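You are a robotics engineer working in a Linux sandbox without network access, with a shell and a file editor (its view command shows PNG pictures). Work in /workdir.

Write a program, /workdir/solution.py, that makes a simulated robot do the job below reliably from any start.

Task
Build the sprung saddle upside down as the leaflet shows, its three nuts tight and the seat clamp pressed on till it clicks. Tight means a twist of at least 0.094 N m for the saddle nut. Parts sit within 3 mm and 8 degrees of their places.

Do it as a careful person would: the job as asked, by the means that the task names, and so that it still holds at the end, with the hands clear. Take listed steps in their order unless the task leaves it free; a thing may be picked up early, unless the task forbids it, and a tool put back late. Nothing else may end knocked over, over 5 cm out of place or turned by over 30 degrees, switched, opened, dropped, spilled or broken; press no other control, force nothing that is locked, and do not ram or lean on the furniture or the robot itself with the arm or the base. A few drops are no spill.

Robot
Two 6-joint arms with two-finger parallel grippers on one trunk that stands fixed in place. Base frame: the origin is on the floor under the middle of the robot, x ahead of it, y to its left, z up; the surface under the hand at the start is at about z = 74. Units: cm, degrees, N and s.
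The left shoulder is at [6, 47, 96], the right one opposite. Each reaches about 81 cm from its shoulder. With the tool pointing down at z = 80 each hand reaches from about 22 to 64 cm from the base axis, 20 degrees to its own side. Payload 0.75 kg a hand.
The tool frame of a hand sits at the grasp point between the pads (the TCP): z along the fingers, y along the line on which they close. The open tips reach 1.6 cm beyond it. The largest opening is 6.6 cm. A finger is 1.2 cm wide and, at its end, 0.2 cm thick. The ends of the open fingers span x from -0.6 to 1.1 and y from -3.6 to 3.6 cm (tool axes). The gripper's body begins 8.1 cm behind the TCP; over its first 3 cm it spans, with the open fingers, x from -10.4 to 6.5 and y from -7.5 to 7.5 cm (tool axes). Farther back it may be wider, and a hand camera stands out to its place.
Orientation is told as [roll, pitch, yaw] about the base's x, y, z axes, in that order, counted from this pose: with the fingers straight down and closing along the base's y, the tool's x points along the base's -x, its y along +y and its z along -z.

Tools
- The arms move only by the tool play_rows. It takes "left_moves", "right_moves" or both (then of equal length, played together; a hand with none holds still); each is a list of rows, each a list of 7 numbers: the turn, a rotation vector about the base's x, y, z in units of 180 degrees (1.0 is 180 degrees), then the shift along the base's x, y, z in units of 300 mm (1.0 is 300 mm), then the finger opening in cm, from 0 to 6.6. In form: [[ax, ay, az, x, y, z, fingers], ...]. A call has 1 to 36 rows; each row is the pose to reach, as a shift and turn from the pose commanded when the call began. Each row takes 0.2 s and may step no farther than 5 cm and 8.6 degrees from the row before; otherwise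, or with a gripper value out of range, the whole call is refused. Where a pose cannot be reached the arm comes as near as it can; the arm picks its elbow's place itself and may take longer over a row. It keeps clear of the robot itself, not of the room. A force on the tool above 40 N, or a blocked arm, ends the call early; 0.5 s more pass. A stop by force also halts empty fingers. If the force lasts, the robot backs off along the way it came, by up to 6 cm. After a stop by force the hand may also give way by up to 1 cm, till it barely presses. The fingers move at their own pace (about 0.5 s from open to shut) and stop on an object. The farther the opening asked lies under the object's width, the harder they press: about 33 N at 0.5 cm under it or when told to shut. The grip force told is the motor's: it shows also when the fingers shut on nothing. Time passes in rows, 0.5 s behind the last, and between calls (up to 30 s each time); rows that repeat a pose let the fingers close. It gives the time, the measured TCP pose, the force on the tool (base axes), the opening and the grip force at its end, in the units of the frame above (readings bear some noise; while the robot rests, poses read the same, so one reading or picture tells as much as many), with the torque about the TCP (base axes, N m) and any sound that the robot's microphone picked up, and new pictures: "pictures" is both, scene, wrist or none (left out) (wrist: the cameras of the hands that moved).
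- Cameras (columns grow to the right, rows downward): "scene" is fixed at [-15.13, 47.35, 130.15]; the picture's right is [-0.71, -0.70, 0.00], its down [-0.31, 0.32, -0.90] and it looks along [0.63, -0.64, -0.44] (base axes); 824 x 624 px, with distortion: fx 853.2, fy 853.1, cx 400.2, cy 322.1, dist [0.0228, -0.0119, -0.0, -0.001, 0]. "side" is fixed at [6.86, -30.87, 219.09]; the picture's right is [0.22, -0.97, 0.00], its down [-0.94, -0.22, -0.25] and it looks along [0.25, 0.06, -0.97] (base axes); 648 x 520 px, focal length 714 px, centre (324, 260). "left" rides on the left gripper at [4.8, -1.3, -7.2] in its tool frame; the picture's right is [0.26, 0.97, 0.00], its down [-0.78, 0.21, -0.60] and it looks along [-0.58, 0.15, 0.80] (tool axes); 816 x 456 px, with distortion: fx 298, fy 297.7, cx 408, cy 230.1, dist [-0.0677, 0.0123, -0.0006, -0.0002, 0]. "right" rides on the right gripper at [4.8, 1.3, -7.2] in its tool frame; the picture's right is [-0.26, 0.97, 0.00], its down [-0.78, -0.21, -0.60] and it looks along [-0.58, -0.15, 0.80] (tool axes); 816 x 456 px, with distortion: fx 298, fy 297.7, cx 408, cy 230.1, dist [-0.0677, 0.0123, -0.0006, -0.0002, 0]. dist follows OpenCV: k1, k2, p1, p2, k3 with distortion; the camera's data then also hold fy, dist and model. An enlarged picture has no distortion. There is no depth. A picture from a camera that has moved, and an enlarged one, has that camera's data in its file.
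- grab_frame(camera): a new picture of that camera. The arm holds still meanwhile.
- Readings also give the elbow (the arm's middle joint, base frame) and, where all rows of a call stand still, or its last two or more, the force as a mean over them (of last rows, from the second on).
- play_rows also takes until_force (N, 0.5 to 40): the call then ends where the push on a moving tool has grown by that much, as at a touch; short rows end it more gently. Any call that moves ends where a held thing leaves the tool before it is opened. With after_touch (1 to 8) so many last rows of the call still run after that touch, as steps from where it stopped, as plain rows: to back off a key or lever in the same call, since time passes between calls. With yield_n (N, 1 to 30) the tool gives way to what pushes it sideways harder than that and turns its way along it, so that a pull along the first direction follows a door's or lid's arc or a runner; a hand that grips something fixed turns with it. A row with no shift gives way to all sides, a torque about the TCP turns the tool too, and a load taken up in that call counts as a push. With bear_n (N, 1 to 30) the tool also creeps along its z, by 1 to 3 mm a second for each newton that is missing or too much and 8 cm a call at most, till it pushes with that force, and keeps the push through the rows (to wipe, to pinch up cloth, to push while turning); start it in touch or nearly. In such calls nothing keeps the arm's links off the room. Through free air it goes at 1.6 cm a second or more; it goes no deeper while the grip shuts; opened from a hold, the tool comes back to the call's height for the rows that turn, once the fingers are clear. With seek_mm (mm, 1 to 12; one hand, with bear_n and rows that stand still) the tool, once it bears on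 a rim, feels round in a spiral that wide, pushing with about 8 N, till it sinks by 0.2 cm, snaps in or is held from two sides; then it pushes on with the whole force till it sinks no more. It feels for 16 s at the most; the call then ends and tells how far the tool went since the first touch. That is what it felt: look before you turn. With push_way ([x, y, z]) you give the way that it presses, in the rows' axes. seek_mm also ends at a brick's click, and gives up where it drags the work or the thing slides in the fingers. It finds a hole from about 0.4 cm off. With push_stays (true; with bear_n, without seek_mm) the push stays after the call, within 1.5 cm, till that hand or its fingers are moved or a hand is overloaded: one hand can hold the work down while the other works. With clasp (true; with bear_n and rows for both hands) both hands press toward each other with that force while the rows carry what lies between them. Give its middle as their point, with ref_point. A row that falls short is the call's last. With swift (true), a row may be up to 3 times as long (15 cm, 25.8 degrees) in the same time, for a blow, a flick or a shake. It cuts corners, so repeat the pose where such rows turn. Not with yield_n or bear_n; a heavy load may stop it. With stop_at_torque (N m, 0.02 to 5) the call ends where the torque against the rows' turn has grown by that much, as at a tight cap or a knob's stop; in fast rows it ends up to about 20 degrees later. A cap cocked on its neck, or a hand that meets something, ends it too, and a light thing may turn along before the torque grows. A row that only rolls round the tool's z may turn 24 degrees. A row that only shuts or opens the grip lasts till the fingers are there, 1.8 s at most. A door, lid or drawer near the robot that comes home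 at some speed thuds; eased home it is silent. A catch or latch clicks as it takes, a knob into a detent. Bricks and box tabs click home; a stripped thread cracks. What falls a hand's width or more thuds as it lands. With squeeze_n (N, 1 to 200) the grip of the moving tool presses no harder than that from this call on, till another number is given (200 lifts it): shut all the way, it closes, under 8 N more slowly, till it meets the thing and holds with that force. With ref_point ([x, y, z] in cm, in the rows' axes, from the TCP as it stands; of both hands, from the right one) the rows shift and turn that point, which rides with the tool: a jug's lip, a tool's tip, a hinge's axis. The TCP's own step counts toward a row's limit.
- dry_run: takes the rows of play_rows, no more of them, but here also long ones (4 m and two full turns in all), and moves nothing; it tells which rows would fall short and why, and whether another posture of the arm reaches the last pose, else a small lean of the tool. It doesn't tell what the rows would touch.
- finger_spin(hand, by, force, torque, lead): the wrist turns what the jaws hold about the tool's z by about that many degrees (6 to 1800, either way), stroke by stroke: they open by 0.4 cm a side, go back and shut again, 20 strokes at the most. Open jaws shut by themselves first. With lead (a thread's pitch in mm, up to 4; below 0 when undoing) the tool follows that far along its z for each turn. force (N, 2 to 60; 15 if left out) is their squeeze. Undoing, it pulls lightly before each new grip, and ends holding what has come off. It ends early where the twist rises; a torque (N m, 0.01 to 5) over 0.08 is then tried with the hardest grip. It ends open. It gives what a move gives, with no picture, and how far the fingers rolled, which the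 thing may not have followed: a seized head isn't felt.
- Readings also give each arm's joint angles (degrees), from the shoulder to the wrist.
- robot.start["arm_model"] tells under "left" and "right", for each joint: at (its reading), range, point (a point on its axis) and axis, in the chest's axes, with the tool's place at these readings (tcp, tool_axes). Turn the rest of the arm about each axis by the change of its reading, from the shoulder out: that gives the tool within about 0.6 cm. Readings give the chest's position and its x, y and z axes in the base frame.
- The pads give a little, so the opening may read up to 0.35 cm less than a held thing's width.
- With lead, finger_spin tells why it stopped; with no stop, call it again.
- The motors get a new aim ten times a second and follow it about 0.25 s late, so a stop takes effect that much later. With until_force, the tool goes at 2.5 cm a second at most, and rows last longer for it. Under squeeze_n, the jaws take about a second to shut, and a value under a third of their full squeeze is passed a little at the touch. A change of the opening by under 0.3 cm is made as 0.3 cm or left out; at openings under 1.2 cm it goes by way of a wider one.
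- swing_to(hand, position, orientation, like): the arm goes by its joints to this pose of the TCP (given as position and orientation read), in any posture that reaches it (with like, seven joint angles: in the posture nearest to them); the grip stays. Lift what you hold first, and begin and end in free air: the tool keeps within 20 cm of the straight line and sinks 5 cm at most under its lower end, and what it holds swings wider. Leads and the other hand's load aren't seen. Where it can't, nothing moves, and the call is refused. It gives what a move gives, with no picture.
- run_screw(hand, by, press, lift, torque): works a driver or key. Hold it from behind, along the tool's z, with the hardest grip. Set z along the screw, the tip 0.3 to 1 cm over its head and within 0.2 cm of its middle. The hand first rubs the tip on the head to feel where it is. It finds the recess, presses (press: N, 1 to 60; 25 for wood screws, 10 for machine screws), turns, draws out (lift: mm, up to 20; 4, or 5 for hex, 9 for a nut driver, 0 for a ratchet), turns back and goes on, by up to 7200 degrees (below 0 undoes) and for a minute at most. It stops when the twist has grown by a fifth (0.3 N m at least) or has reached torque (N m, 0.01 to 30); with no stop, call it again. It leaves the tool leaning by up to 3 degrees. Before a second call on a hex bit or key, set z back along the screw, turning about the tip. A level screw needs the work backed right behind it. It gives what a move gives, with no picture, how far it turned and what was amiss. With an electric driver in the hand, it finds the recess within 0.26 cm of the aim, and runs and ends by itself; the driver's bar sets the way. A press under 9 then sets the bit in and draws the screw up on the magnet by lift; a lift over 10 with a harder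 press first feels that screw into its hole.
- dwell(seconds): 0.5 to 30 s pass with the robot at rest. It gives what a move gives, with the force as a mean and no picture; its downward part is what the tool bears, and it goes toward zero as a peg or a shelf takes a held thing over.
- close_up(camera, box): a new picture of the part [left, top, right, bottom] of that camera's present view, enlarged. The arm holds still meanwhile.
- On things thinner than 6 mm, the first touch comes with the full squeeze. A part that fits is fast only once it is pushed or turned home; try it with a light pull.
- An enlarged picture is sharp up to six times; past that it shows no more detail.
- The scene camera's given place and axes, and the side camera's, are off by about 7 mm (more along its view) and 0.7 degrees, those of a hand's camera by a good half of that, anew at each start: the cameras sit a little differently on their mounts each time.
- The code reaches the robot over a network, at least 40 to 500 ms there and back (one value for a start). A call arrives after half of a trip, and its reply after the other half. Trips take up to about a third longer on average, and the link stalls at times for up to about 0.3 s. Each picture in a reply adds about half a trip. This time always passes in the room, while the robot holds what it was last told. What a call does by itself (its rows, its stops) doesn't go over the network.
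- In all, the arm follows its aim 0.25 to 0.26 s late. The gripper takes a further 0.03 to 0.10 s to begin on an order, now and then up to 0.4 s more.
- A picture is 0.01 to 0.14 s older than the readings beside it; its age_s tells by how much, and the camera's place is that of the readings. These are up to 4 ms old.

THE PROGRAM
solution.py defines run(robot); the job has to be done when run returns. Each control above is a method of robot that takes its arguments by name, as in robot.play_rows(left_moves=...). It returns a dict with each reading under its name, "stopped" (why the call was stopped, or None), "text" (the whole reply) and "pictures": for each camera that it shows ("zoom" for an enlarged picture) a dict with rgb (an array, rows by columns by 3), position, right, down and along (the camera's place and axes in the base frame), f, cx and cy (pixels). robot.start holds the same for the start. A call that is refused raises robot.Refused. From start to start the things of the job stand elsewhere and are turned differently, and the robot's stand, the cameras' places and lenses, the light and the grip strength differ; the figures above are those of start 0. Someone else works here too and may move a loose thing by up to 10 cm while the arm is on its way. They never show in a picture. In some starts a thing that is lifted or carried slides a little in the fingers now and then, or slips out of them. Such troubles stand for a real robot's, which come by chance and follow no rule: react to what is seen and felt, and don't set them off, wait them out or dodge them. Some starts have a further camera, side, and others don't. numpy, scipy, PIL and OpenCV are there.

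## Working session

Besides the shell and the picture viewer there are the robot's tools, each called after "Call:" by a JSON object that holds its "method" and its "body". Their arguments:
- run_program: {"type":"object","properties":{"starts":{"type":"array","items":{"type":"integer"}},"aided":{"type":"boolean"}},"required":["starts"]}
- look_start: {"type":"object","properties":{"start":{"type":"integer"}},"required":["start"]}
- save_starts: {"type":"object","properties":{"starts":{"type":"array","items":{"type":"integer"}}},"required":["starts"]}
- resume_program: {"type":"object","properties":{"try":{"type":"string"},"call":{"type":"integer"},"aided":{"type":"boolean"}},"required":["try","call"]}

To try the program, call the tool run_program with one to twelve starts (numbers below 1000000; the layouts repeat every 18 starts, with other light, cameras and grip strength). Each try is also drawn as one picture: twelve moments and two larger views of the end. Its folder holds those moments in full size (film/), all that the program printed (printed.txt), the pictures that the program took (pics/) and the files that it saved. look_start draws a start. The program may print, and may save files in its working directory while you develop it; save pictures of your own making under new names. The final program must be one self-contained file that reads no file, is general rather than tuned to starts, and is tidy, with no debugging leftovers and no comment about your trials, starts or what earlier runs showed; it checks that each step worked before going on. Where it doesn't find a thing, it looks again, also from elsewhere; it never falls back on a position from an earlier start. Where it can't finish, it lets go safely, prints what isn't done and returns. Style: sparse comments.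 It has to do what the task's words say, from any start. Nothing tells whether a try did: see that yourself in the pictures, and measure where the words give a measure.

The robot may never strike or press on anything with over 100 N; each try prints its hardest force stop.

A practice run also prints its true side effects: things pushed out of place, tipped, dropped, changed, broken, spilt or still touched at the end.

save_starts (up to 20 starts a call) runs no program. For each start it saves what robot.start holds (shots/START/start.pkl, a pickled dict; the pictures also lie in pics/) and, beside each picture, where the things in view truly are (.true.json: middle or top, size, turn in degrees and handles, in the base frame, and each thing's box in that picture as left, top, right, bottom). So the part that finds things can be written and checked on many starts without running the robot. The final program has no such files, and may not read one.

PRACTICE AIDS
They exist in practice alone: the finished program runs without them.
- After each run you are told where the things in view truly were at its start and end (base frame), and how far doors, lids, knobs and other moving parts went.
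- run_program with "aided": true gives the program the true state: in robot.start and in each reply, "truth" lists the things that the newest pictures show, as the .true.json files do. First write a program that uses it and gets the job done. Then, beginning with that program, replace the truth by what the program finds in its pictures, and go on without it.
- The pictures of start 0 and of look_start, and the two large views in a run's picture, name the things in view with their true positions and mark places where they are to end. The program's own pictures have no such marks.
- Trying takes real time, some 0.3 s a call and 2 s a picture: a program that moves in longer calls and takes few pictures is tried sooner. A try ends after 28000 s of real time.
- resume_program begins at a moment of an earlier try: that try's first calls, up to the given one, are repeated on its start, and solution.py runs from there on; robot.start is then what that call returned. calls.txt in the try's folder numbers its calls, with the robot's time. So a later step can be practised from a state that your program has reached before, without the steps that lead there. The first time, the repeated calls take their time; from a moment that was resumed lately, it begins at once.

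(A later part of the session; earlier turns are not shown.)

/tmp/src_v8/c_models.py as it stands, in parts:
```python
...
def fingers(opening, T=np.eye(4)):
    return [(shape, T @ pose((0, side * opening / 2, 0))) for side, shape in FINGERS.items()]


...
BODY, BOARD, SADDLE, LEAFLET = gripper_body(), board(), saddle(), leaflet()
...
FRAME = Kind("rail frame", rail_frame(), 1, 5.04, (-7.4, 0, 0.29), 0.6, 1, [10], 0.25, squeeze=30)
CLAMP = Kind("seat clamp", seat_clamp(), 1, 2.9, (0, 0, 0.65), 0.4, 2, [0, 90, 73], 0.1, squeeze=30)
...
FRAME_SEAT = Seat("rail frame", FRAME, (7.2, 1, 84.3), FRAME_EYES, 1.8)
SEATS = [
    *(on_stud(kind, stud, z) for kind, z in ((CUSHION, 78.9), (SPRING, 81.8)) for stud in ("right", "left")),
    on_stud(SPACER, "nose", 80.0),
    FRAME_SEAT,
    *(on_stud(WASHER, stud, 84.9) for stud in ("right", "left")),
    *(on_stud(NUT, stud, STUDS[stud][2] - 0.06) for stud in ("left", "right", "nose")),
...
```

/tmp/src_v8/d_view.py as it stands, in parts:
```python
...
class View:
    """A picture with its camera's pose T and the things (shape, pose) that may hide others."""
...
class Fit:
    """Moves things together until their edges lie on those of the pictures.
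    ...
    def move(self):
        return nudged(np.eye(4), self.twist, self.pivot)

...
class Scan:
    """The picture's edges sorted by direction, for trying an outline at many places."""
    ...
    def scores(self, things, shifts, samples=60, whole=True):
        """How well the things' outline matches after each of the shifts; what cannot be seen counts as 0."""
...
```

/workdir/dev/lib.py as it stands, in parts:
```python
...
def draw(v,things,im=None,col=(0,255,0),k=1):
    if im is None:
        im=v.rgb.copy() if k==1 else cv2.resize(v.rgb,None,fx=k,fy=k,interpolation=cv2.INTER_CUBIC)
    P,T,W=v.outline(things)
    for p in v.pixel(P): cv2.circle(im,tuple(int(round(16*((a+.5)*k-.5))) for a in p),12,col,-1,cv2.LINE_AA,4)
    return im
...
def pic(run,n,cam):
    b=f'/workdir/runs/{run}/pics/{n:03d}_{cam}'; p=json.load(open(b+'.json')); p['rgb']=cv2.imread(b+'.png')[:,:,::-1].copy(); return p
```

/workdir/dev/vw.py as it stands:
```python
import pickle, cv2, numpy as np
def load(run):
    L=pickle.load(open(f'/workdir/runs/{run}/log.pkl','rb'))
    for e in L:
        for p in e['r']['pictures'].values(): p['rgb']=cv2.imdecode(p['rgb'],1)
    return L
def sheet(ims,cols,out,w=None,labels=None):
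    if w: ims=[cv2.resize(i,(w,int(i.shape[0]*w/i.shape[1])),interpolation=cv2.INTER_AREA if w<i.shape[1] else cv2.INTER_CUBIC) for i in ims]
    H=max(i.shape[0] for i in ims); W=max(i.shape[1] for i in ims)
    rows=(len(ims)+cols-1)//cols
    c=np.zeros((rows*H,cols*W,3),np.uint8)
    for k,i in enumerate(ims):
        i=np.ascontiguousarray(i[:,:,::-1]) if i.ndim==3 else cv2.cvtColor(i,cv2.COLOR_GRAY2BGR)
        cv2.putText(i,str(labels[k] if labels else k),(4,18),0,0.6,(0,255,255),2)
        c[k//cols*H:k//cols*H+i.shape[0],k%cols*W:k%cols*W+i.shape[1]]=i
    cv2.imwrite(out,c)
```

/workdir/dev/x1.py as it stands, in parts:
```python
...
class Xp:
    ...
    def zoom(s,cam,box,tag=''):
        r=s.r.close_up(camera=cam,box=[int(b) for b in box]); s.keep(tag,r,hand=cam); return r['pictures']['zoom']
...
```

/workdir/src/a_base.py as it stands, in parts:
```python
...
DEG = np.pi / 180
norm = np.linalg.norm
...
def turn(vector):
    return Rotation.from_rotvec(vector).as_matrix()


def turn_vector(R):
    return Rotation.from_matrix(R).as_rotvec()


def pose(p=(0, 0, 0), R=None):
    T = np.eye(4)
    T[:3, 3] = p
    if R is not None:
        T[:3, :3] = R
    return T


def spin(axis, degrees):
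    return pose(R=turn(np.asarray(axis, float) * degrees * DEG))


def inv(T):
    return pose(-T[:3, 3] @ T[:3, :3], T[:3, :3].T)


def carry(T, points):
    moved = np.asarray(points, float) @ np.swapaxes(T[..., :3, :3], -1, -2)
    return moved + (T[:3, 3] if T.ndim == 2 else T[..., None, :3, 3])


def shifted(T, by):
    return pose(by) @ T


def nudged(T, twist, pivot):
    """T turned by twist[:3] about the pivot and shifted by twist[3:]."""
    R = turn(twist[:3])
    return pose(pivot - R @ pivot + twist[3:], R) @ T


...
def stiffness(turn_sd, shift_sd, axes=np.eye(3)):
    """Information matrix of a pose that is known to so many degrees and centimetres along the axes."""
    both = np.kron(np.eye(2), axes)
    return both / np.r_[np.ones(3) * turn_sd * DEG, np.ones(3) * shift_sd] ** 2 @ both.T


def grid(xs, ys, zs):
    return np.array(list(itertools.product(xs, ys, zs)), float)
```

View /tmp/s1.png

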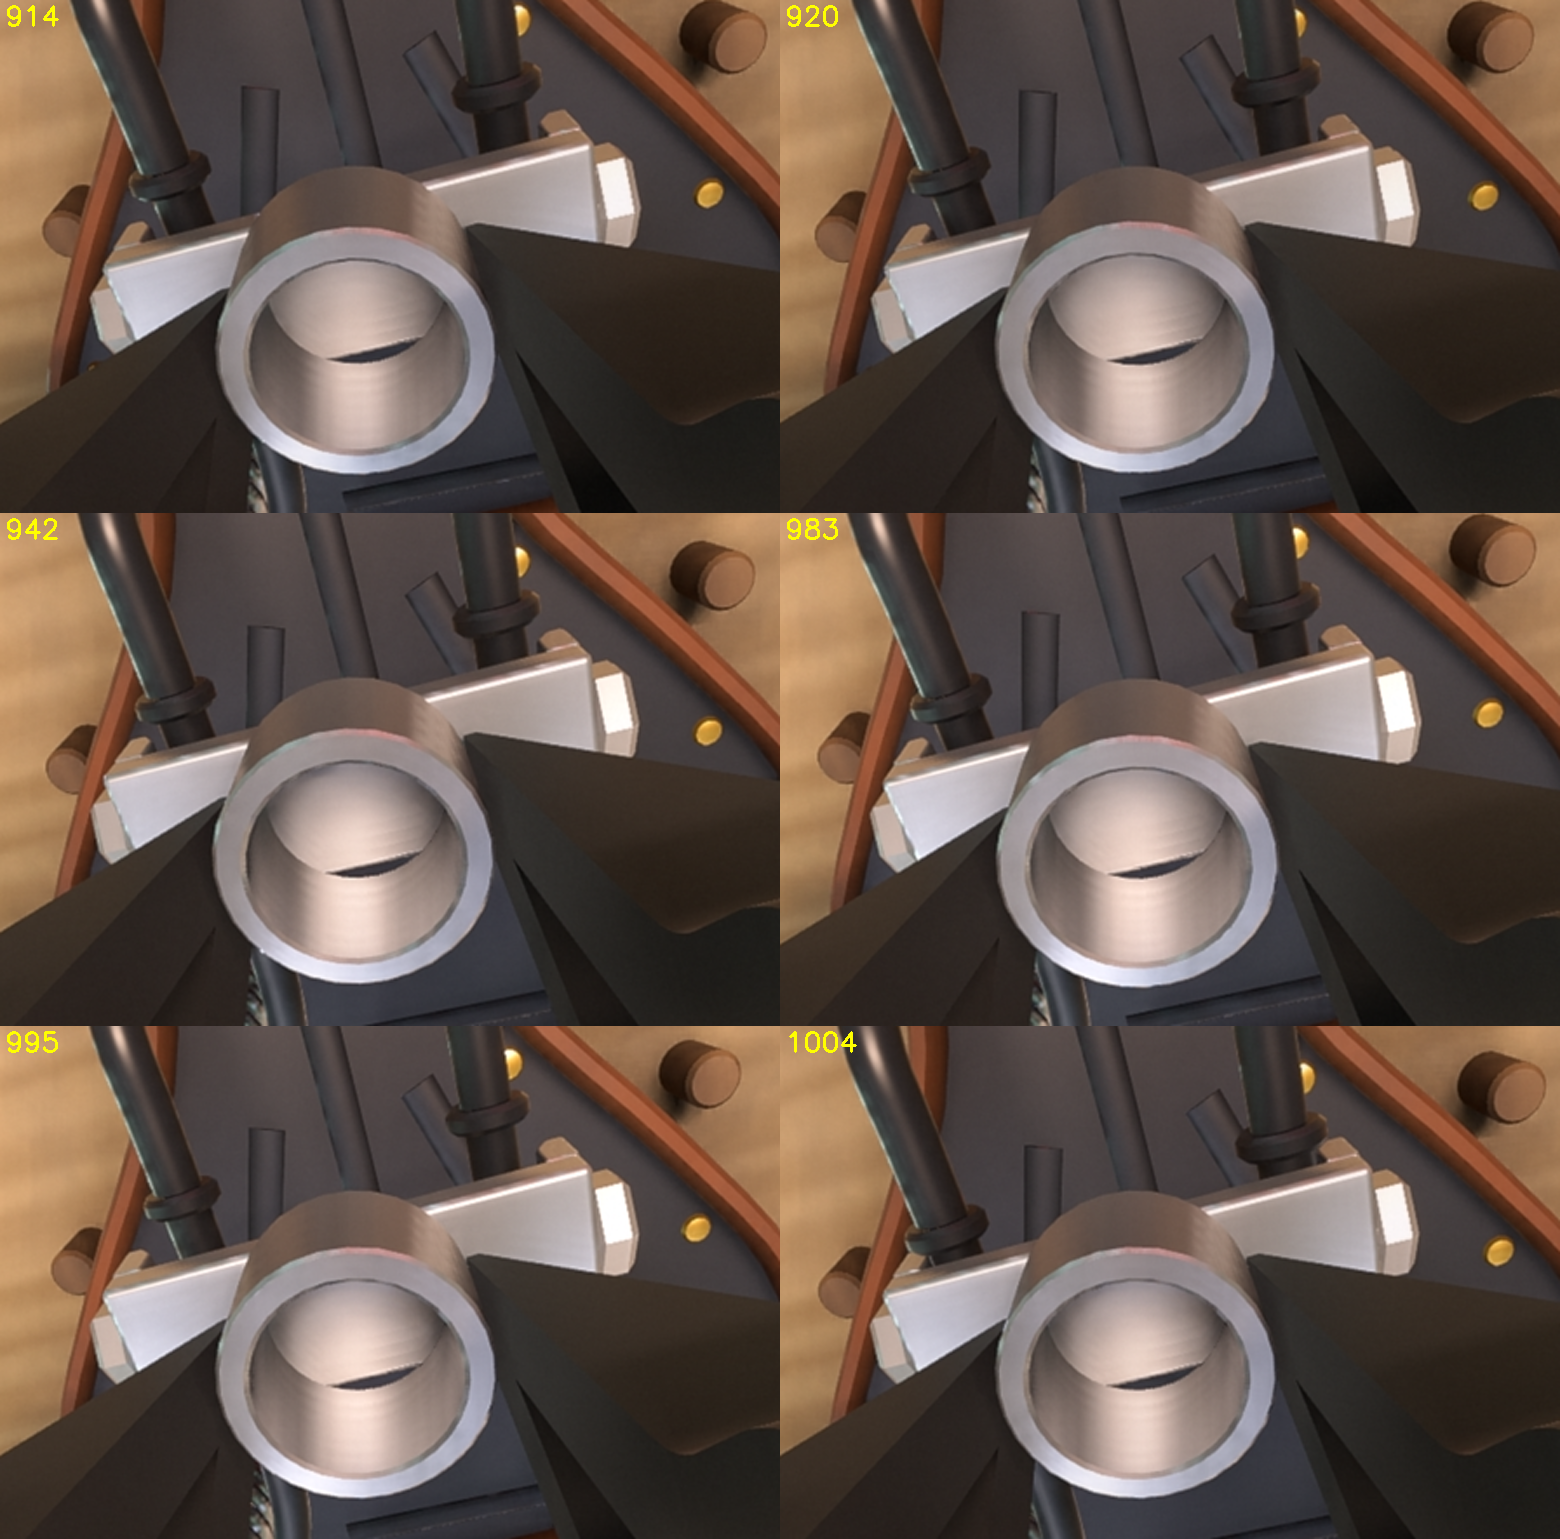

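```bash
cd /workdir && cat src/d_view.py && sed -n 1,110p src/f_site.py && cat dev/lib.py | head -40
```

```text
# ---------------------------------------------------------------- pictures

class View:
    """A picture with its camera's pose T and the things (shape, pose) that may hide others."""

    def __init__(self, picture):
        self.rgb = picture["rgb"]
        u, _, v = np.linalg.svd(np.column_stack([picture["right"], picture["down"], picture["along"]]))
        self.T = pose(picture["position"], u @ v)
        self.f = np.array([picture["f"], picture.get("fy", picture["f"])])
        self.centre = np.array([picture["cx"], picture["cy"]])
        self.dist = np.zeros(5) if picture.get("dist") is None else np.asarray(picture["dist"], float)
        self.size = np.array(self.rgb.shape[1::-1])
        self.tone = np.sqrt(cv2.GaussianBlur(self.rgb.astype(np.float32), (0, 0), 0.7) + 8) * 20
        self.fingers, self.screens = [], []

    @property
    def eye(self):
        return self.T[:3, 3]

    def lens(self, x):
        k1, k2, p1, p2 = self.dist[:4]
        a, b = x[..., 0], x[..., 1]
        r = np.minimum(a * a + b * b, 4.0)
        gain = 1 + r * (k1 + r * k2)
        bent = np.stack([a * gain + 2 * p1 * a * b + p2 * (r + 2 * a * a),
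                         b * gain + 2 * p2 * a * b + p1 * (r + 2 * b * b)], -1)
        return bent * self.f + self.centre

    def pixel(self, points):
        p = (points - self.eye) @ self.T[:3, :3]
        return self.lens(p[..., :2] / np.maximum(p[..., 2:], 1e-3))

    def ray(self, pixels):
        x = (pixels - self.centre) / self.f
        for _ in range(12):
            x = x + (pixels - self.lens(x)) / self.f
        return np.concatenate([x, np.ones_like(x[..., :1])], -1) @ self.T[:3, :3].T

    def at_height(self, pixels, z):
        ray = self.ray(np.asarray(pixels, float))
        return self.eye + ray * (z - self.eye[2]) / np.minimum(ray[..., 2:], -1e-3)

    def inside(self, pixels, margin=3):
        return ((pixels > margin) & (pixels < self.size - 1 - margin)).all(-1)

    def sees(self, points, grow=0.05):
        seen = self.inside(self.pixel(points))
        for shape, T in self.screens:
            back = inv(T)
            seen[seen] = ~shape.hides(carry(back, points[seen]), carry(back, self.eye), grow)
        return seen

    def box_round(self, point, size):
        """The part of the picture that shows about so many centimetres round the point."""
        rows = self.size[1]
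        half = self.size / rows * np.clip(self.f[0] * size / norm(point - self.eye), rows / 6, rows - 2) / 2
        middle = np.clip(self.pixel(point), half, self.size - half)
        return [int(v) for v in (*(middle - half), *(middle + half))]

    def cover(self, things):
        """Mask of the pixels that the things take up."""
        mask = np.zeros(self.size[::-1], np.uint8)
        for shape, T in things:
            for hull in shape.hulls:
                points = carry(T, hull)
                points = np.vstack(np.linspace(points, points.mean(0), 8)) if len(hull) < 9 else points
                points = points[(points - self.eye) @ self.T[:3, 2] > 0.3]
                if len(points):
                    cv2.fillConvexPoly(mask, cv2.convexHull(self.pixel(points).clip(-3000, 3000).astype(np.int32)), 1)
        return cv2.dilate(mask, np.ones((3, 3))) > 0

    def slopes(self):
        """The strength of the edge at each pixel, and twice its direction."""
        gx, gy = (cv2.Sobel(self.tone, cv2.CV_32F, *order, scale=1 / 8) for order in ((1, 0), (0, 1)))
        a, b = (gx * gx - gy * gy).sum(2), 2 * (gx * gy).sum(2)
        return np.hypot(a, b) ** 0.5, np.arctan2(b, a)

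    def busy(self, points, known):
        """How much edge shows round each point, apart from that of known things, and how much picture."""
        free = (~self.cover(self.screens)).astype(np.float32)
        for pixel in self.pixel(self.outline(known, whole=True)[0]).clip(-99, 999).astype(int):
            cv2.circle(free, pixel.tolist(), 2, 0, -1)
        at = self.pixel(points)
        weight = self.inside(at) / norm(points - self.eye, axis=1) ** 4
        columns, rows = at.clip(0, self.size - 1).astype(int).T
        layers = clearness(self.slopes()[0] / 2) ** 2 * free, free
        return np.array([weight * cv2.GaussianBlur(layer, (0, 0), 5)[rows, columns] for layer in layers])

    def outline(self, things, whole=False):
        """The edge samples of things that face the camera and, unless whole, show: points, tangents, weights."""
        rows = []
        for shape, T in things:
            e = shape.edges(carry(inv(T), self.eye))
            rows.append(np.c_[carry(T, e[:, :3]), e[:, 3:6] @ T[:3, :3].T, e[:, 6]])
        rows = np.vstack(rows)
        rows = rows if whole else rows[self.sees(rows[:, :3])]
        for shape, T in things:
            back = inv(T)
            rows = rows[~shape.hides(carry(back, rows[:, :3]), carry(back, self.eye))]
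        return rows[:, :3], rows[:, 3:6], rows[:, 6]

    def normals(self, points, tangents):
        at = self.pixel(points)
        along = unit(self.pixel(points + 0.01 * tangents) - at)
        return at, np.stack([-along[..., 1], along[..., 0]], -1)

    def probe(self, at, normal, reach):
        """Offsets and strengths of the three clearest edges that cross each normal."""
        steps = np.arange(-reach - 2, reach + 3)
        along = normal[:, ::-1] * [1, -1]
        strips = []
        for side in (-1.2, 0, 1.2):
            where = ((at + side * along)[:, None] + steps[:, None] * normal[:, None]).astype(np.float32)
            strips.append(cv2.remap(self.tone, where[..., 0], where[..., 1], cv2.INTER_LINEAR,
                                    borderMode=cv2.BORDER_REPLICATE))
        mean = sum(strips) / 3
        slope = norm(mean[:, 2:] - mean[:, :-2], axis=2) / 2
        skew = norm(strips[2] - strips[0], axis=2)[:, 2:-2] / 2.4
        before, mid, after = slope[:, :-2], slope[:, 1:-1], slope[:, 2:]
        strength = np.where((mid > before) & (mid >= after), np.maximum(mid - 1.5 * skew, 0), 0)
        offset = steps[2:-2] + np.clip(0.5 * (before - after) / np.minimum(before - 2 * mid + after, -1e-6), -0.5, 0.5)
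        clearest = np.argsort(-strength, axis=1)[:, :3]
        return np.take_along_axis(offset, clearest, 1), np.take_along_axis(strength, clearest, 1)


def clearness(strength):
    return strength ** 2 / (strength ** 2 + 6.0 ** 2)


class Fit:
    """Moves things together until their edges lie on those of the pictures.

    sights are pairs of a view and things, prior is the information on the twist about the pivot,
    and reaches are the search widths in pixels.
    """

    def __init__(self, sights, pivot, prior, reaches=(12, 6, 3, 3), start=None):
        self.twist = np.zeros(6) if start is None else np.array(start, float)
        self.pivot, self.prior, self.score, self.count = pivot, prior, 0.0, 0
        self.info = np.zeros((6, 6))
        for reach in reaches:
            rows = [self.measure(view, things, reach) for view, things in sights]
            J, offset, strength, weight = (np.concatenate(a) for a in zip(*rows))
            self.count = len(J)
            if self.count < 8:
                self.score = 0.0
                return
            step = np.zeros(6)
            for width in np.geomspace(reach * 0.6, max(reach * 0.2, 0.6), 5):
                miss = offset - (J @ step)[:, None]
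                vote = clearness(strength) / (1 + (miss / width) ** 2) ** 2
                pick = vote.argmax(1)[:, None]
                target, w = (np.take_along_axis(a, pick, 1)[:, 0] for a in (offset, vote))
                w = w * weight / (4 * width ** 2)
                self.info = (J.T * w) @ J
                step = np.linalg.solve(self.info + prior, (J.T * w) @ target - prior @ self.twist)
            self.twist = twist_between(np.eye(4), nudged(self.move, step, pivot + self.twist[3:]), pivot)
            miss = offset - (J @ step)[:, None]
            self.score = np.average((clearness(strength) * np.exp(-(miss / 1.5) ** 2)).max(1), weights=weight)

    @property
    def move(self):
        return nudged(np.eye(4), self.twist, self.pivot)

    @property
    def learned(self):
        return self.prior - self.prior @ np.linalg.solve(self.prior + self.info, self.prior)

    def measure(self, view, things, reach):
        move = self.move
        points, tangents, weight = view.outline([(shape, move @ T) for shape, T in things])
        if not len(points):
            return np.zeros((0, 6)), np.zeros((0, 3)), np.zeros((0, 3)), weight
        at, normal = view.normals(points, tangents)
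        pull = np.stack([((view.pixel(points + 0.01 * axis) - at) * normal).sum(1) / 0.01 for axis in (X, Y, Z)], 1)
        J = np.c_[np.cross(points - self.pivot - self.twist[3:], pull), pull]
        return (J, *view.probe(at, normal, reach), weight)


def score_of(entry):
    return entry[0]


class Scan:
    """The picture's edges sorted by direction, for trying an outline at many places."""

    def __init__(self, view, slop):
        self.view = view
        (strength, double), covered = view.slopes(), view.cover(view.screens)
        clear = clearness(strength) * ~covered
        layers = np.array([cv2.dilate(clear * np.maximum(np.cos(double - k * np.pi / 4), 0) ** 2, round_brush(slop))
                           for k in range(8)], np.float32)
        layers = np.array([cv2.GaussianBlur(layer, (0, 0), slop / 2) for layer in layers - 0.7 * layers.mean(0)])
        self.layers = np.pad((layers - 0.1) * ~covered, ((0, 0), (1, 1), (1, 1))).astype(np.float16)

    def scores(self, things, shifts, samples=60, whole=True):
        """How well the things' outline matches after each of the shifts; what cannot be seen counts as 0."""
        points, tangents, weight = self.view.outline(things, whole)
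        if not len(points):
            return np.zeros(len(shifts))
        pick = np.searchsorted(np.cumsum(weight), (np.arange(samples) + 0.5) / samples * weight.sum())
        _, normal = self.view.normals(points[pick], tangents[pick])
        layer = np.round(np.arctan2(normal[:, 1], normal[:, 0]) * 8 / np.pi).astype(int) % 8
        at = (self.view.pixel(points[pick] + shifts[:, None]) + 1.5).clip(0, self.view.size + 1).astype(int)
        return self.layers[layer, at[..., 1], at[..., 0]].mean(1, dtype=np.float32)


def round_brush(r):
    return cv2.getStructuringElement(cv2.MORPH_ELLIPSE, (2 * r + 1,) * 2)


# ---------------------------------------------------------------- the work place

class Part:
    def __init__(self, kind, T):
        self.kind, self.T, self.fitted, self.misses = kind, T, False, 0

    @property
    def thing(self):
        return self.kind.shape, self.T

    @property
    def place(self):
        return carry(self.T, self.kind.middle)

    @property
    def in_pan(self):
        return floor_under(self.place) == PLATE

    @property
    def on_edge(self):
        return self.kind is NUT and abs(self.T[2, 2]) < 0.4

    @property
    def skin(self):
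        return carry(self.T, self.kind.shape.skin(0.6))


class Relief:
    """Height of everything over the table, widened by several margins."""

    CELL, CORNER, SIZE = 0.2, np.array([-60, -85]), np.array([600, 850])

    def __init__(self, things):
        self.maps = {0: np.full(self.SIZE, TABLE, np.float32)}
        hulls = [carry(T, hull) for shape, T in things for hull in shape.hulls]
        for hull in sorted(hulls, key=lambda hull: hull[:, 2].max()):
            cv2.fillConvexPoly(self.maps[0], cv2.convexHull(self.cells(hull)[:, ::-1].copy()), float(hull[:, 2].max()))

    def cells(self, points):
        return ((points[..., :2] - self.CORNER) / self.CELL + 0.5).clip(0, self.SIZE - 1).astype(np.int32)

    def height(self, points, margin=0):
        if margin not in self.maps:
            self.maps[margin] = cv2.dilate(self.maps[0], round_brush(round(margin / self.CELL)))
        cells = self.cells(points)
        return self.maps[margin][cells[..., 0], cells[..., 1]]

    def room(self, points, margin):
        """The least height of a set of points over what is near them."""
        return (points[..., 2] - self.height(points, margin)).min(-1)

    def admits(self, part):
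        skin = part.skin
        return np.mean(skin[:, 2] < self.height(skin) - 0.5) < 0.2


def on_peg(points):
    return (norm(points[..., None, :2] - np.array(NUT_PEGS + WASHER_PEGS)[:, :2], axis=-1) < 0.6).any(-1)


def floor_under(points):
    x, y = points[..., 0], points[..., 1]
    pan = abs(y - 1) < np.interp(x, (-12, -5, -1, 4, 8, 11), (1, 2.3, 4.2, 8, 9, 6), left=-1, right=-1)
    return np.select([pan, on_peg(points), (abs(x) < 15) & (abs(y) < 32.5)], [PLATE, NUT_PEGS[0][2], BOARD_TOP], TABLE)


def rests_near(part, degrees, cm):
    """The poses of rest on a level floor that the part is that close to, or else its own."""
    T, found = part.T, []
    for rest in part.kind.rests if part.kind is not FRAME else ():
        heading = T[:2, 2 if rest else 0]
        guess = pose(T[:3, 3]) @ spin(Z, np.arctan2(heading[1], heading[0]) / DEG) @ spin(Y, rest)
        axes = (1, 2) if part.kind is CLAMP else [2]
        off = max(min(angle(guess[:3, k], side * T[:3, k]) for side in (1, -1)) for k in axes)
        guess = part.kind.laid(guess, floor_under(part.place))
        if off < degrees and abs(guess[2, 3] - T[2, 3]) < cm:
            found.append(guess)
    return found or [T]


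def at_rest(part, degrees=6, cm=0.3):
    return rests_near(part, degrees, cm)[0]


def askew(part):
    """Poses in which a flat part may lean on something, or a nut may stand on edge."""
    kind, nut = part.kind, part.kind is NUT
    turns = grid(range(0, 360, 30), (15, 30, 45, 90)[:3 * kind.flat + nut], (0, 15, 30, 45)[:1 + 3 * nut])
    return [kind.laid(pose(part.place) @ spin(Z, yaw) @ spin(Y, pitch) @ spin(Z, roll), floor_under(part.place))
            for yaw, pitch, roll in turns]


def best_places(scans, shape, postures, shifts, samples):
    """For each posture, the score and the pose where the shape matches the pictures best."""
    found = []
    for T in postures:
        scores = sum(scan.scores([(shape, T)], shifts, samples) for scan in scans) / len(scans) ** 0.5
        found.append((scores.max(), shifted(T, shifts[scores.argmax()])))
    return sorted(found, key=score_of, reverse=True)


class Chart:
    """A plan of the places where the pictures show edges that nothing known accounts for."""

    CELL = 0.4

    def __init__(self, views, known, low, high, in_pan):
        xs, ys = (np.arange(a, b, self.CELL) for a, b in zip(low, high))
import glob,os,json,pickle,sys
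os.environ.setdefault('OPENBLAS_NUM_THREADS','1')
for _f in sorted(glob.glob('/workdir/src/*.py')): exec(compile(open(_f).read(),_f,'exec'))
sys.path.insert(0,'/workdir/dev')
from vw import load,sheet
np.set_printoptions(precision=2,suppress=True,linewidth=200)
def draw(v,things,im=None,col=(0,255,0),k=1):
    if im is None:
        im=v.rgb.copy() if k==1 else cv2.resize(v.rgb,None,fx=k,fy=k,interpolation=cv2.INTER_CUBIC)
    P,T,W=v.outline(things)
    for p in v.pixel(P): cv2.circle(im,tuple(int(round(16*((a+.5)*k-.5))) for a in p),12,col,-1,cv2.LINE_AA,4)
    return im
def top(v,z,x0,x1,y0,y1,res,T=None):
    xs=np.arange(x1,x0,-res); ys=np.arange(y1,y0,-res)
    G=np.stack([*np.meshgrid(xs,ys,indexing='ij'),np.full((len(xs),len(ys)),z)],-1)
    if T is not None: G=carry(T,G)
    g=v.pixel(G).astype(np.float32)
    return cv2.remap(v.rgb,g[...,0],g[...,1],cv2.INTER_CUBIC)
def pic(run,n,cam):
    b=f'/workdir/runs/{run}/pics/{n:03d}_{cam}'; p=json.load(open(b+'.json')); p['rgb']=cv2.imread(b+'.png')[:,:,::-1].copy(); return p
```

```bash
cd /workdir && cat > dev/c1.py <<'E'
import sys; sys.path.insert(0,'/workdir/dev')
from lib import *
import re
run=sys.argv[1]; fx,fy,fyaw=map(float,sys.argv[2:5]); lo=int(sys.argv[5]); side='right'
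ns=[n for n in sorted(int(re.findall(r'(\d+)_zoom',p)[0]) for p in glob.glob(f'runs/{run}/pics/*zoom.png')) if n>=lo]
axes=(-0.256,0.9667,0),(-0.7756,-0.2056,-0.5968),(-0.577,-0.1527,0.8024)
M=pose((4.83,1.28,-7.23),turn(turn_vector(np.transpose(axes))))
S0=pose((fx,fy,0))@spin(Z,fyaw+90)@pose((0.8,-1,0))
cam=None; ims=[]
for n in ns:
    if not os.path.exists(f'runs/{run}/pics/{n-1:03d}_right.png'): continue
    w,z=View(pic(run,n-1,'right')),View(pic(run,n,'zoom'))
    hand=w.T@inv(M)
    if norm(hand[:2,3]-[fx,fy])>3.5: continue
    fg=fingers(2.9,hand)
    held=[(CLAMP.shape,pose(carry(hand,CLAMP.pad)-0.65*Z))]
    w.screens=z.screens=fg+held
    def nest(S): return [(SADDLE,S),(FRAME.shape,S@FRAME_SEAT.T)]
    best=None
    if cam is None:
        sc=Scan(w,3); sh=grid(np.arange(-2.5,2.6,.15),np.arange(-2.5,2.6,.15),np.arange(-1,1.1,.5))
        c=[]
        for yaw in (-4,-2,0,2,4):
            S=nudged(S0,np.r_[yaw*DEG*Z,0*Z],np.array([fx,fy,80])); s=sc.scores(nest(S),sh,150,False); c+= [(s[k],shifted(S,sh[k])) for k in np.argsort(-s)[:2]]
        starts=[x[1] for x in sorted(c,key=score_of)[-5:]]
    else: starts=[cam]
    fits=[(Fit([(w,nest(S))],np.array([fx,fy,82.]),stiffness(4,1),(16,12,8,5,3,3)),S) for S in starts]
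    f,S=max(fits,key=lambda e:e[0].score); S=f.move@S
    f=Fit([(w,nest(S)),(z,nest(S))],np.array([fx,fy,82.]),stiffness(4,1),(6,4,3,3)); S=f.move@S; cam=S
    F=S@FRAME_SEAT.T; f2=Fit([(w,[(FRAME.shape,F)]),(z,[(FRAME.shape,F)])],np.array([fx,fy,84.]),stiffness((.2,.2,.5),(.1,.1,.02)),(10,6,4,3)); F=f2.move@F; H=F@inv(FRAME_SEAT.T)
    z.screens=fg; C0=H@SEATS[-1].T
    sh=grid(np.arange(-.8,.81,.05),np.arange(-.5,.51,.05),np.arange(0,2.6,.1))
    s=Scan(z,4).scores([(CLAMP.shape,C0)],sh,100,False)
    fits=[(Fit([(z,[(CLAMP.shape,shifted(C0,sh[k]))])],C0[:3,3],stiffness(4,.3),(12,8,5,3,3)),shifted(C0,sh[k])) for k in np.argsort(-s)[:60:10]]
    g,C=max(fits,key=lambda e:e[0].score); C=g.move@C; rel=inv(H)@C
    holes=carry(rel,[(0,2.7,-1.72),(0,-2.7,-1.72)])-[-0.19,1,85.68-1.72]-np.array([(0,2.7,0),(0,-2.7,0)])
    print(n,'scores',round(f.score,2),round(f2.score,2),round(g.score,2),'holes',holes.round(2).tolist(),'rot',(turn_vector(rel[:3,:3])/DEG).round(1),flush=True)
    im=draw(z,[(FRAME.shape,F)]); im=draw(z,[(CLAMP.shape,C)],im,(255,0,255)); ims.append(im)
cv2.imwrite('/tmp/s1.png',np.vstack([ims[2],ims[-3]])[:,:,::-1])
E
timeout 550 python dev/c1.py 036_start1018 39.1 -16.0 -92 900
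```

```text
904 scores 0.67 0.67 0.68 holes [[-0.02, -0.02, 2.32], [0.0, -0.02, 2.3]] rot [0.2 0.3 0.2]
908 scores 0.66 0.67 0.67 holes [[0.16, 0.04, 1.42], [0.16, 0.04, 1.37]] rot [ 0.5  0.2 -0. ]
914 scores 0.66 0.67 0.68 holes [[0.22, -0.02, 0.72], [0.22, -0.02, 0.72]] rot [ 0.1 -1.7  0. ]
917 scores 0.66 0.68 0.67 holes [[0.31, -0.01, 0.77], [0.35, -0.01, 0.7]] rot [ 0.8 -0.4  0.4]
920 scores 0.67 0.68 0.67 holes [[0.34, -0.01, 0.74], [0.36, -0.01, 0.67]] rot [ 0.8 -2.1  0.2]
924 scores 0.69 0.7 0.67 holes [[0.38, 0.05, 2.66], [0.37, 0.05, 2.57]] rot [ 0.9 -2.2 -0.1]
928 scores 0.69 0.68 0.67 holes [[0.08, -0.14, 2.36], [0.1, -0.14, 2.35]] rot [0.1 0.  0.2]
931 scores 0.67 0.68 0.69 holes [[0.08, -0.03, 1.35], [0.08, -0.03, 1.33]] rot [ 0.2  0.  -0. ]
935 scores 0.65 0.68 0.67 holes [[0.1, 0.0, 0.75], [0.11, 0.0, 0.73]] rot [ 0.2 -0.6  0.1]
938 scores 0.67 0.68 0.7 holes [[0.11, -0.0, 0.75], [0.12, -0.0, 0.71]] rot [ 0.4 -0.5  0.1]
942 scores 0.66 0.69 0.67 holes [[0.13, -0.0, 0.74], [0.13, -0.0, 0.7]] rot [ 0.4 -1.1  0. ]
970 scores 0.66 0.67 0.68 holes [[-0.02, -0.15, 2.54], [-0.02, -0.15, 2.49]] rot [0.5 0.4 0. ]
973 scores 0.66 0.64 0.67 holes [[0.13, -0.06, 1.39], [0.12, -0.06, 1.38]] rot [ 0.1 -0.  -0.2]
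977 scores 0.66 0.69 0.67 holes [[0.12, 0.02, 0.72], [0.12, 0.02, 0.73]] rot [-0.1 -1.1 -0. ]
980 scores 0.65 0.67 0.67 holes [[0.17, 0.01, 0.75], [0.16, 0.01, 0.73]] rot [ 0.2 -0.1 -0.1]
983 scores 0.65 0.68 0.68 holes [[0.18, 0.01, 0.71], [0.17, 0.01, 0.7]] rot [ 0.  -1.9 -0.2]
987 scores 0.67 0.66 0.68 holes [[0.22, 0.04, 2.57], [0.18, 0.04, 2.56]] rot [ 0.  -1.7 -0.5]
991 scores 0.68 0.68 0.68 holes [[0.08, -0.16, 2.29], [0.08, -0.16, 2.27]] rot [0.3 0.  0. ]
995 scores 0.66 0.68 0.68 holes [[0.11, -0.0, 1.38], [0.11, -0.0, 1.37]] rot [ 0.1 -0.3  0.1]
1004 scores 0.66 0.65 0.68 holes [[0.06, 0.01, 0.15], [0.05, 0.01, 0.17]] rot [-0.2  0.2 -0.2]
1015 scores 0.63 0.62 0.69 holes [[0.01, -0.0, 0.05], [-0.02, -0.0, 0.03]] rot [ 0.3 -0.1 -0.4]
```

```bash
cd /workdir && cat > /tmp/jobs.txt <<'E'
1008 43.1 -20.9 -91
1010 44.0 -11.0 -93
1011 43.2 -6.1 -90
1012 38.1 -16.2 -90
1013 42.8 -21.3 -90
1017 43.0 -16.0 -91
1019 48.5 -11.3 -91
1020 43.7 -21.2 -92
1022 43.7 -11.4 -91
1023 38.1 -16.6 -90
1025 43.9 -11.2 -91
E
sed -i '/^cv2.imwrite/d' dev/c1.py
time (cat /tmp/jobs.txt | xargs -P2 -L1 bash -c 'last=$(ls runs/036_start$0/pics | grep zoom.png | sort -n | tail -1 | cut -d_ -f1); timeout 250 python dev/c1.py 036_start$0 $1 $2 $3 $((last-60)) > /tmp/c1_$0.txt 2>&1'); for f in /tmp/c1_10*.txt; do echo $f; cat $f; done
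```

```text
/tmp/c1_1008.txt
917 scores 0.61 0.59 0.65 holes [[-0.0, 0.03, 2.25], [-0.28, 0.04, 2.29]] rot [-0.4  1.1 -2.9]
920 scores 0.63 0.58 0.63 holes [[-0.05, -0.01, 1.48], [-0.08, -0.01, 1.49]] rot [-0.1  0.6 -0.4]
924 scores 0.59 0.53 0.62 holes [[-0.01, -0.04, 0.16], [-0.04, -0.04, 0.17]] rot [-0.1  0.2 -0.3]
926 scores 0.59 0.53 0.62 holes [[-0.01, -0.04, 0.17], [-0.03, -0.04, 0.18]] rot [-0.1  0.2 -0.3]
938 scores 0.61 0.59 0.63 holes [[0.07, -0.01, -0.01], [-0.04, -0.01, 0.01]] rot [-0.3  1.5 -1.1]
/tmp/c1_1010.txt
1022 scores 0.65 0.64 0.59 holes [[0.05, 0.06, 2.32], [0.08, 0.06, 2.3]] rot [0.3 0.3 0.3]
1027 scores 0.64 0.64 0.59 holes [[0.15, -0.02, 1.39], [0.19, -0.02, 1.36]] rot [ 0.2 -0.1  0.4]
1036 scores 0.65 0.68 0.58 holes [[0.05, 0.01, 0.17], [0.07, 0.01, 0.17]] rot [-0.  -0.   0.2]
1038 scores 0.65 0.67 0.58 holes [[0.06, -0.01, 0.19], [0.07, -0.01, 0.22]] rot [-0.3 -0.1  0.2]
1046 scores 0.65 0.64 0.61 holes [[0.01, -0.01, 0.04], [0.01, -0.01, 0.0]] rot [ 0.4  0.3 -0. ]
/tmp/c1_1011.txt
1488 scores 0.65 0.66 0.64 holes [[0.07, 0.13, 2.79], [0.04, 0.13, 2.79]] rot [-0.   0.4 -0.3]
1492 scores 0.65 0.67 0.62 holes [[0.06, 0.07, 1.62], [0.09, 0.07, 1.61]] rot [0.1 0.1 0.3]
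1496 scores 0.65 0.66 0.6 holes [[0.03, 0.01, 0.13], [0.03, 0.01, 0.14]] rot [-0.   1.1  0.1]
1498 scores 0.65 0.65 0.61 holes [[0.03, 0.01, 0.16], [0.04, 0.01, 0.16]] rot [-0.   1.1  0.1]
1505 scores 0.68 0.69 0.61 holes [[-0.01, 0.0, 0.0], [-0.01, 0.0, -0.05]] rot [0.5 1.  0. ]
/tmp/c1_1012.txt
976 scores 0.58 0.6 0.65 holes [[0.09, -0.12, 2.26], [0.1, -0.12, 2.19]] rot [ 0.8 -0.9  0.1]
980 scores 0.6 0.63 0.67 holes [[0.01, 0.06, 1.41], [0.09, 0.06, 1.36]] rot [ 0.5 -0.4  0.9]
985 scores 0.56 0.58 0.68 holes [[-0.04, -0.04, 0.11], [-0.0, -0.04, 0.06]] rot [ 0.5 -0.9  0.4]
997 scores 0.66 0.71 0.68 holes [[-0.07, 0.01, 0.01], [-0.06, 0.01, -0.06]] rot [ 0.7 -0.9  0.2]
/tmp/c1_1013.txt
952 scores 0.65 0.65 0.63 holes [[-0.14, -0.18, 2.27], [-0.14, -0.18, 2.27]] rot [-0.1  0.3 -0. ]
956 scores 0.66 0.66 0.62 holes [[0.01, 0.04, 1.41], [0.03, 0.04, 1.38]] rot [0.3 0.1 0.2]
962 scores 0.68 0.72 0.62 holes [[0.04, 0.01, 0.16], [0.03, 0.01, 0.16]] rot [-0.   0.3 -0.1]
964 scores 0.67 0.71 0.62 holes [[0.05, 0.02, 0.16], [0.04, 0.02, 0.15]] rot [ 0.1  0.2 -0.1]
974 scores 0.68 0.69 0.62 holes [[0.0, -0.0, 0.0], [-0.01, -0.0, -0.03]] rot [ 0.4  1.2 -0.1]
/tmp/c1_1017.txt
952 scores 0.69 0.66 0.6 holes [[-0.06, -0.13, 2.61], [-0.09, -0.13, 2.61]] rot [-0.1  0.3 -0.3]
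956 scores 0.71 0.7 0.59 holes [[-0.05, -0.06, 1.57], [-0.07, -0.06, 1.57]] rot [-0.1  0.2 -0.2]
964 scores 0.71 0.73 0.55 holes [[-0.04, 0.0, 0.66], [-0.03, 0.0, 0.68]] rot [-0.1  2.5  0.1]
967 scores 0.69 0.71 0.59 holes [[0.07, 0.03, 0.18], [0.07, 0.03, 0.19]] rot [-0.1 -0.1  0. ]
969 scores 0.7 0.73 0.59 holes [[0.06, 0.04, 0.19], [0.07, 0.04, 0.18]] rot [ 0.1 -0.2  0.1]
979 scores 0.65 0.65 0.6 holes [[0.02, -0.02, -0.0], [-0.0, -0.02, -0.02]] rot [ 0.2  1.2 -0.2]
/tmp/c1_1019.txt
1211 scores 0.63 0.64 0.54 holes [[0.06, -0.17, 2.47], [0.08, -0.17, 2.49]] rot [-0.2  0.3  0.2]
1219 scores 0.64 0.66 0.56 holes [[0.16, -0.05, 1.46], [0.15, -0.05, 1.47]] rot [-0.1 -1.2 -0.1]
1229 scores 0.65 0.68 0.57 holes [[0.06, -0.03, 0.19], [0.02, -0.03, 0.23]] rot [-0.4 -0.6 -0.4]
1231 scores 0.64 0.68 0.56 holes [[0.05, 0.0, 0.23], [0.02, 0.0, 0.24]] rot [-0.1  0.7 -0.3]
1240 scores 0.62 0.63 0.62 holes [[0.04, -0.02, -0.0], [-0.02, -0.02, 0.01]] rot [-0.1 -0.3 -0.6]
/tmp/c1_1020.txt
925 scores 0.63 0.62 0.64 holes [[0.18, -0.08, 2.45], [0.14, -0.08, 2.5]] rot [-0.5 -1.1 -0.5]
929 scores 0.64 0.63 0.64 holes [[0.19, -0.08, 1.53], [0.16, -0.08, 1.54]] rot [-0.1  0.  -0.3]
934 scores 0.65 0.67 0.64 holes [[0.1, 0.01, 0.12], [0.07, 0.01, 0.19]] rot [-0.7 -0.7 -0.3]
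936 scores 0.65 0.67 0.63 holes [[0.1, 0.01, 0.14], [0.08, 0.01, 0.21]] rot [-0.7 -0.7 -0.2]
944 scores 0.63 0.6 0.64 holes [[0.04, -0.0, 0.01], [-0.0, -0.0, -0.01]] rot [ 0.2 -0.  -0.4]
/tmp/c1_1022.txt
1018 scores 0.65 0.65 0.55 holes [[0.03, -0.19, 2.48], [0.06, -0.19, 2.44]] rot [0.4 0.5 0.3]
1023 scores 0.66 0.68 0.55 holes [[0.06, -0.11, 1.41], [0.08, -0.11, 1.39]] rot [0.1 0.5 0.2]
1029 scores 0.66 0.67 0.55 holes [[-0.0, -0.03, 0.21], [-0.03, -0.03, 0.2]] rot [ 0.1  0.7 -0.3]
1031 scores 0.67 0.68 0.57 holes [[0.02, -0.01, 0.26], [-0.0, -0.01, 0.23]] rot [ 0.3  0.5 -0.2]
1039 scores 0.66 0.67 0.61 holes [[0.02, 0.0, 0.04], [-0.02, 0.0, -0.02]] rot [ 0.7  1.  -0.5]
/tmp/c1_1023.txt
932 scores 0.6 0.61 0.59 holes [[-0.11, -0.5, 2.57], [-0.13, -0.5, 2.58]] rot [-0.1  0.5 -0.3]
936 scores 0.63 0.64 0.59 holes [[0.03, -0.13, 1.43], [0.03, -0.13, 1.42]] rot [ 0.1  0.1 -0. ]
944 scores 0.62 0.66 0.57 holes [[-0.03, -0.0, 0.16], [-0.04, -0.0, 0.17]] rot [-0.1  0.3 -0.2]
946 scores 0.62 0.67 0.56 holes [[-0.02, -0.02, 0.19], [-0.04, -0.02, 0.2]] rot [-0.1  0.3 -0.2]
957 scores 0.63 0.66 0.6 holes [[-0.02, -0.01, 0.01], [-0.03, -0.01, -0.01]] rot [ 0.3  1.1 -0.1]
/tmp/c1_1025.txt
1084 scores 0.66 0.66 0.59 holes [[0.22, -0.11, 2.68], [0.22, -0.11, 2.65]] rot [ 0.3  0.4 -0. ]
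1089 scores 0.7 0.69 0.58 holes [[0.15, -0.04, 1.35], [0.16, -0.04, 1.33]] rot [0.3 0.4 0. ]
1093 scores 0.71 0.73 0.61 holes [[0.14, -0.0, 0.64], [0.13, -0.0, 0.6]] rot [ 0.4 -2.4 -0.1]
1096 scores 0.7 0.72 0.59 holes [[0.16, -0.01, 0.7], [0.17, -0.01, 0.62]] rot [ 0.8 -0.3  0.1]
1099 scores 0.71 0.71 0.59 holes [[0.24, -0.0, 0.68], [0.22, -0.0, 0.62]] rot [ 0.7 -0.6 -0.2]
1103 scores 0.69 0.68 0.61 holes [[0.16, 0.08, 2.47], [0.13, 0.08, 2.4]] rot [ 0.7 -0.6 -0.3]
1107 scores 0.69 0.67 0.62 holes [[0.05, -0.09, 2.42], [0.08, -0.09, 2.4]] rot [0.2 0.3 0.3]
1110 scores 0.7 0.7 0.61 holes [[0.14, -0.04, 1.42], [0.12, -0.04, 1.41]] rot [ 0.1  0.1 -0.1]
1115 scores 0.7 0.72 0.59 holes [[0.01, -0.02, 0.59], [0.0, -0.02, 0.55]] rot [ 0.4  0.8 -0. ]
1118 scores 0.7 0.72 0.59 holes [[0.02, 0.03, 0.29], [0.01, 0.03, 0.26]] rot [ 0.3  1.3 -0.2]
1120 scores 0.7 0.72 0.58 holes [[0.02, 0.03, 0.29], [0.01, 0.03, 0.26]] rot [ 0.4  1.2 -0.2]
1129 scores 0.7 0.69 0.62 holes [[0.03, -0.0, 0.02], [0.0, -0.0, -0.0]] rot [ 0.2 -0.2 -0.3]
real	0m19.320s
user	0m29.855s
sys	0m3.410s
```

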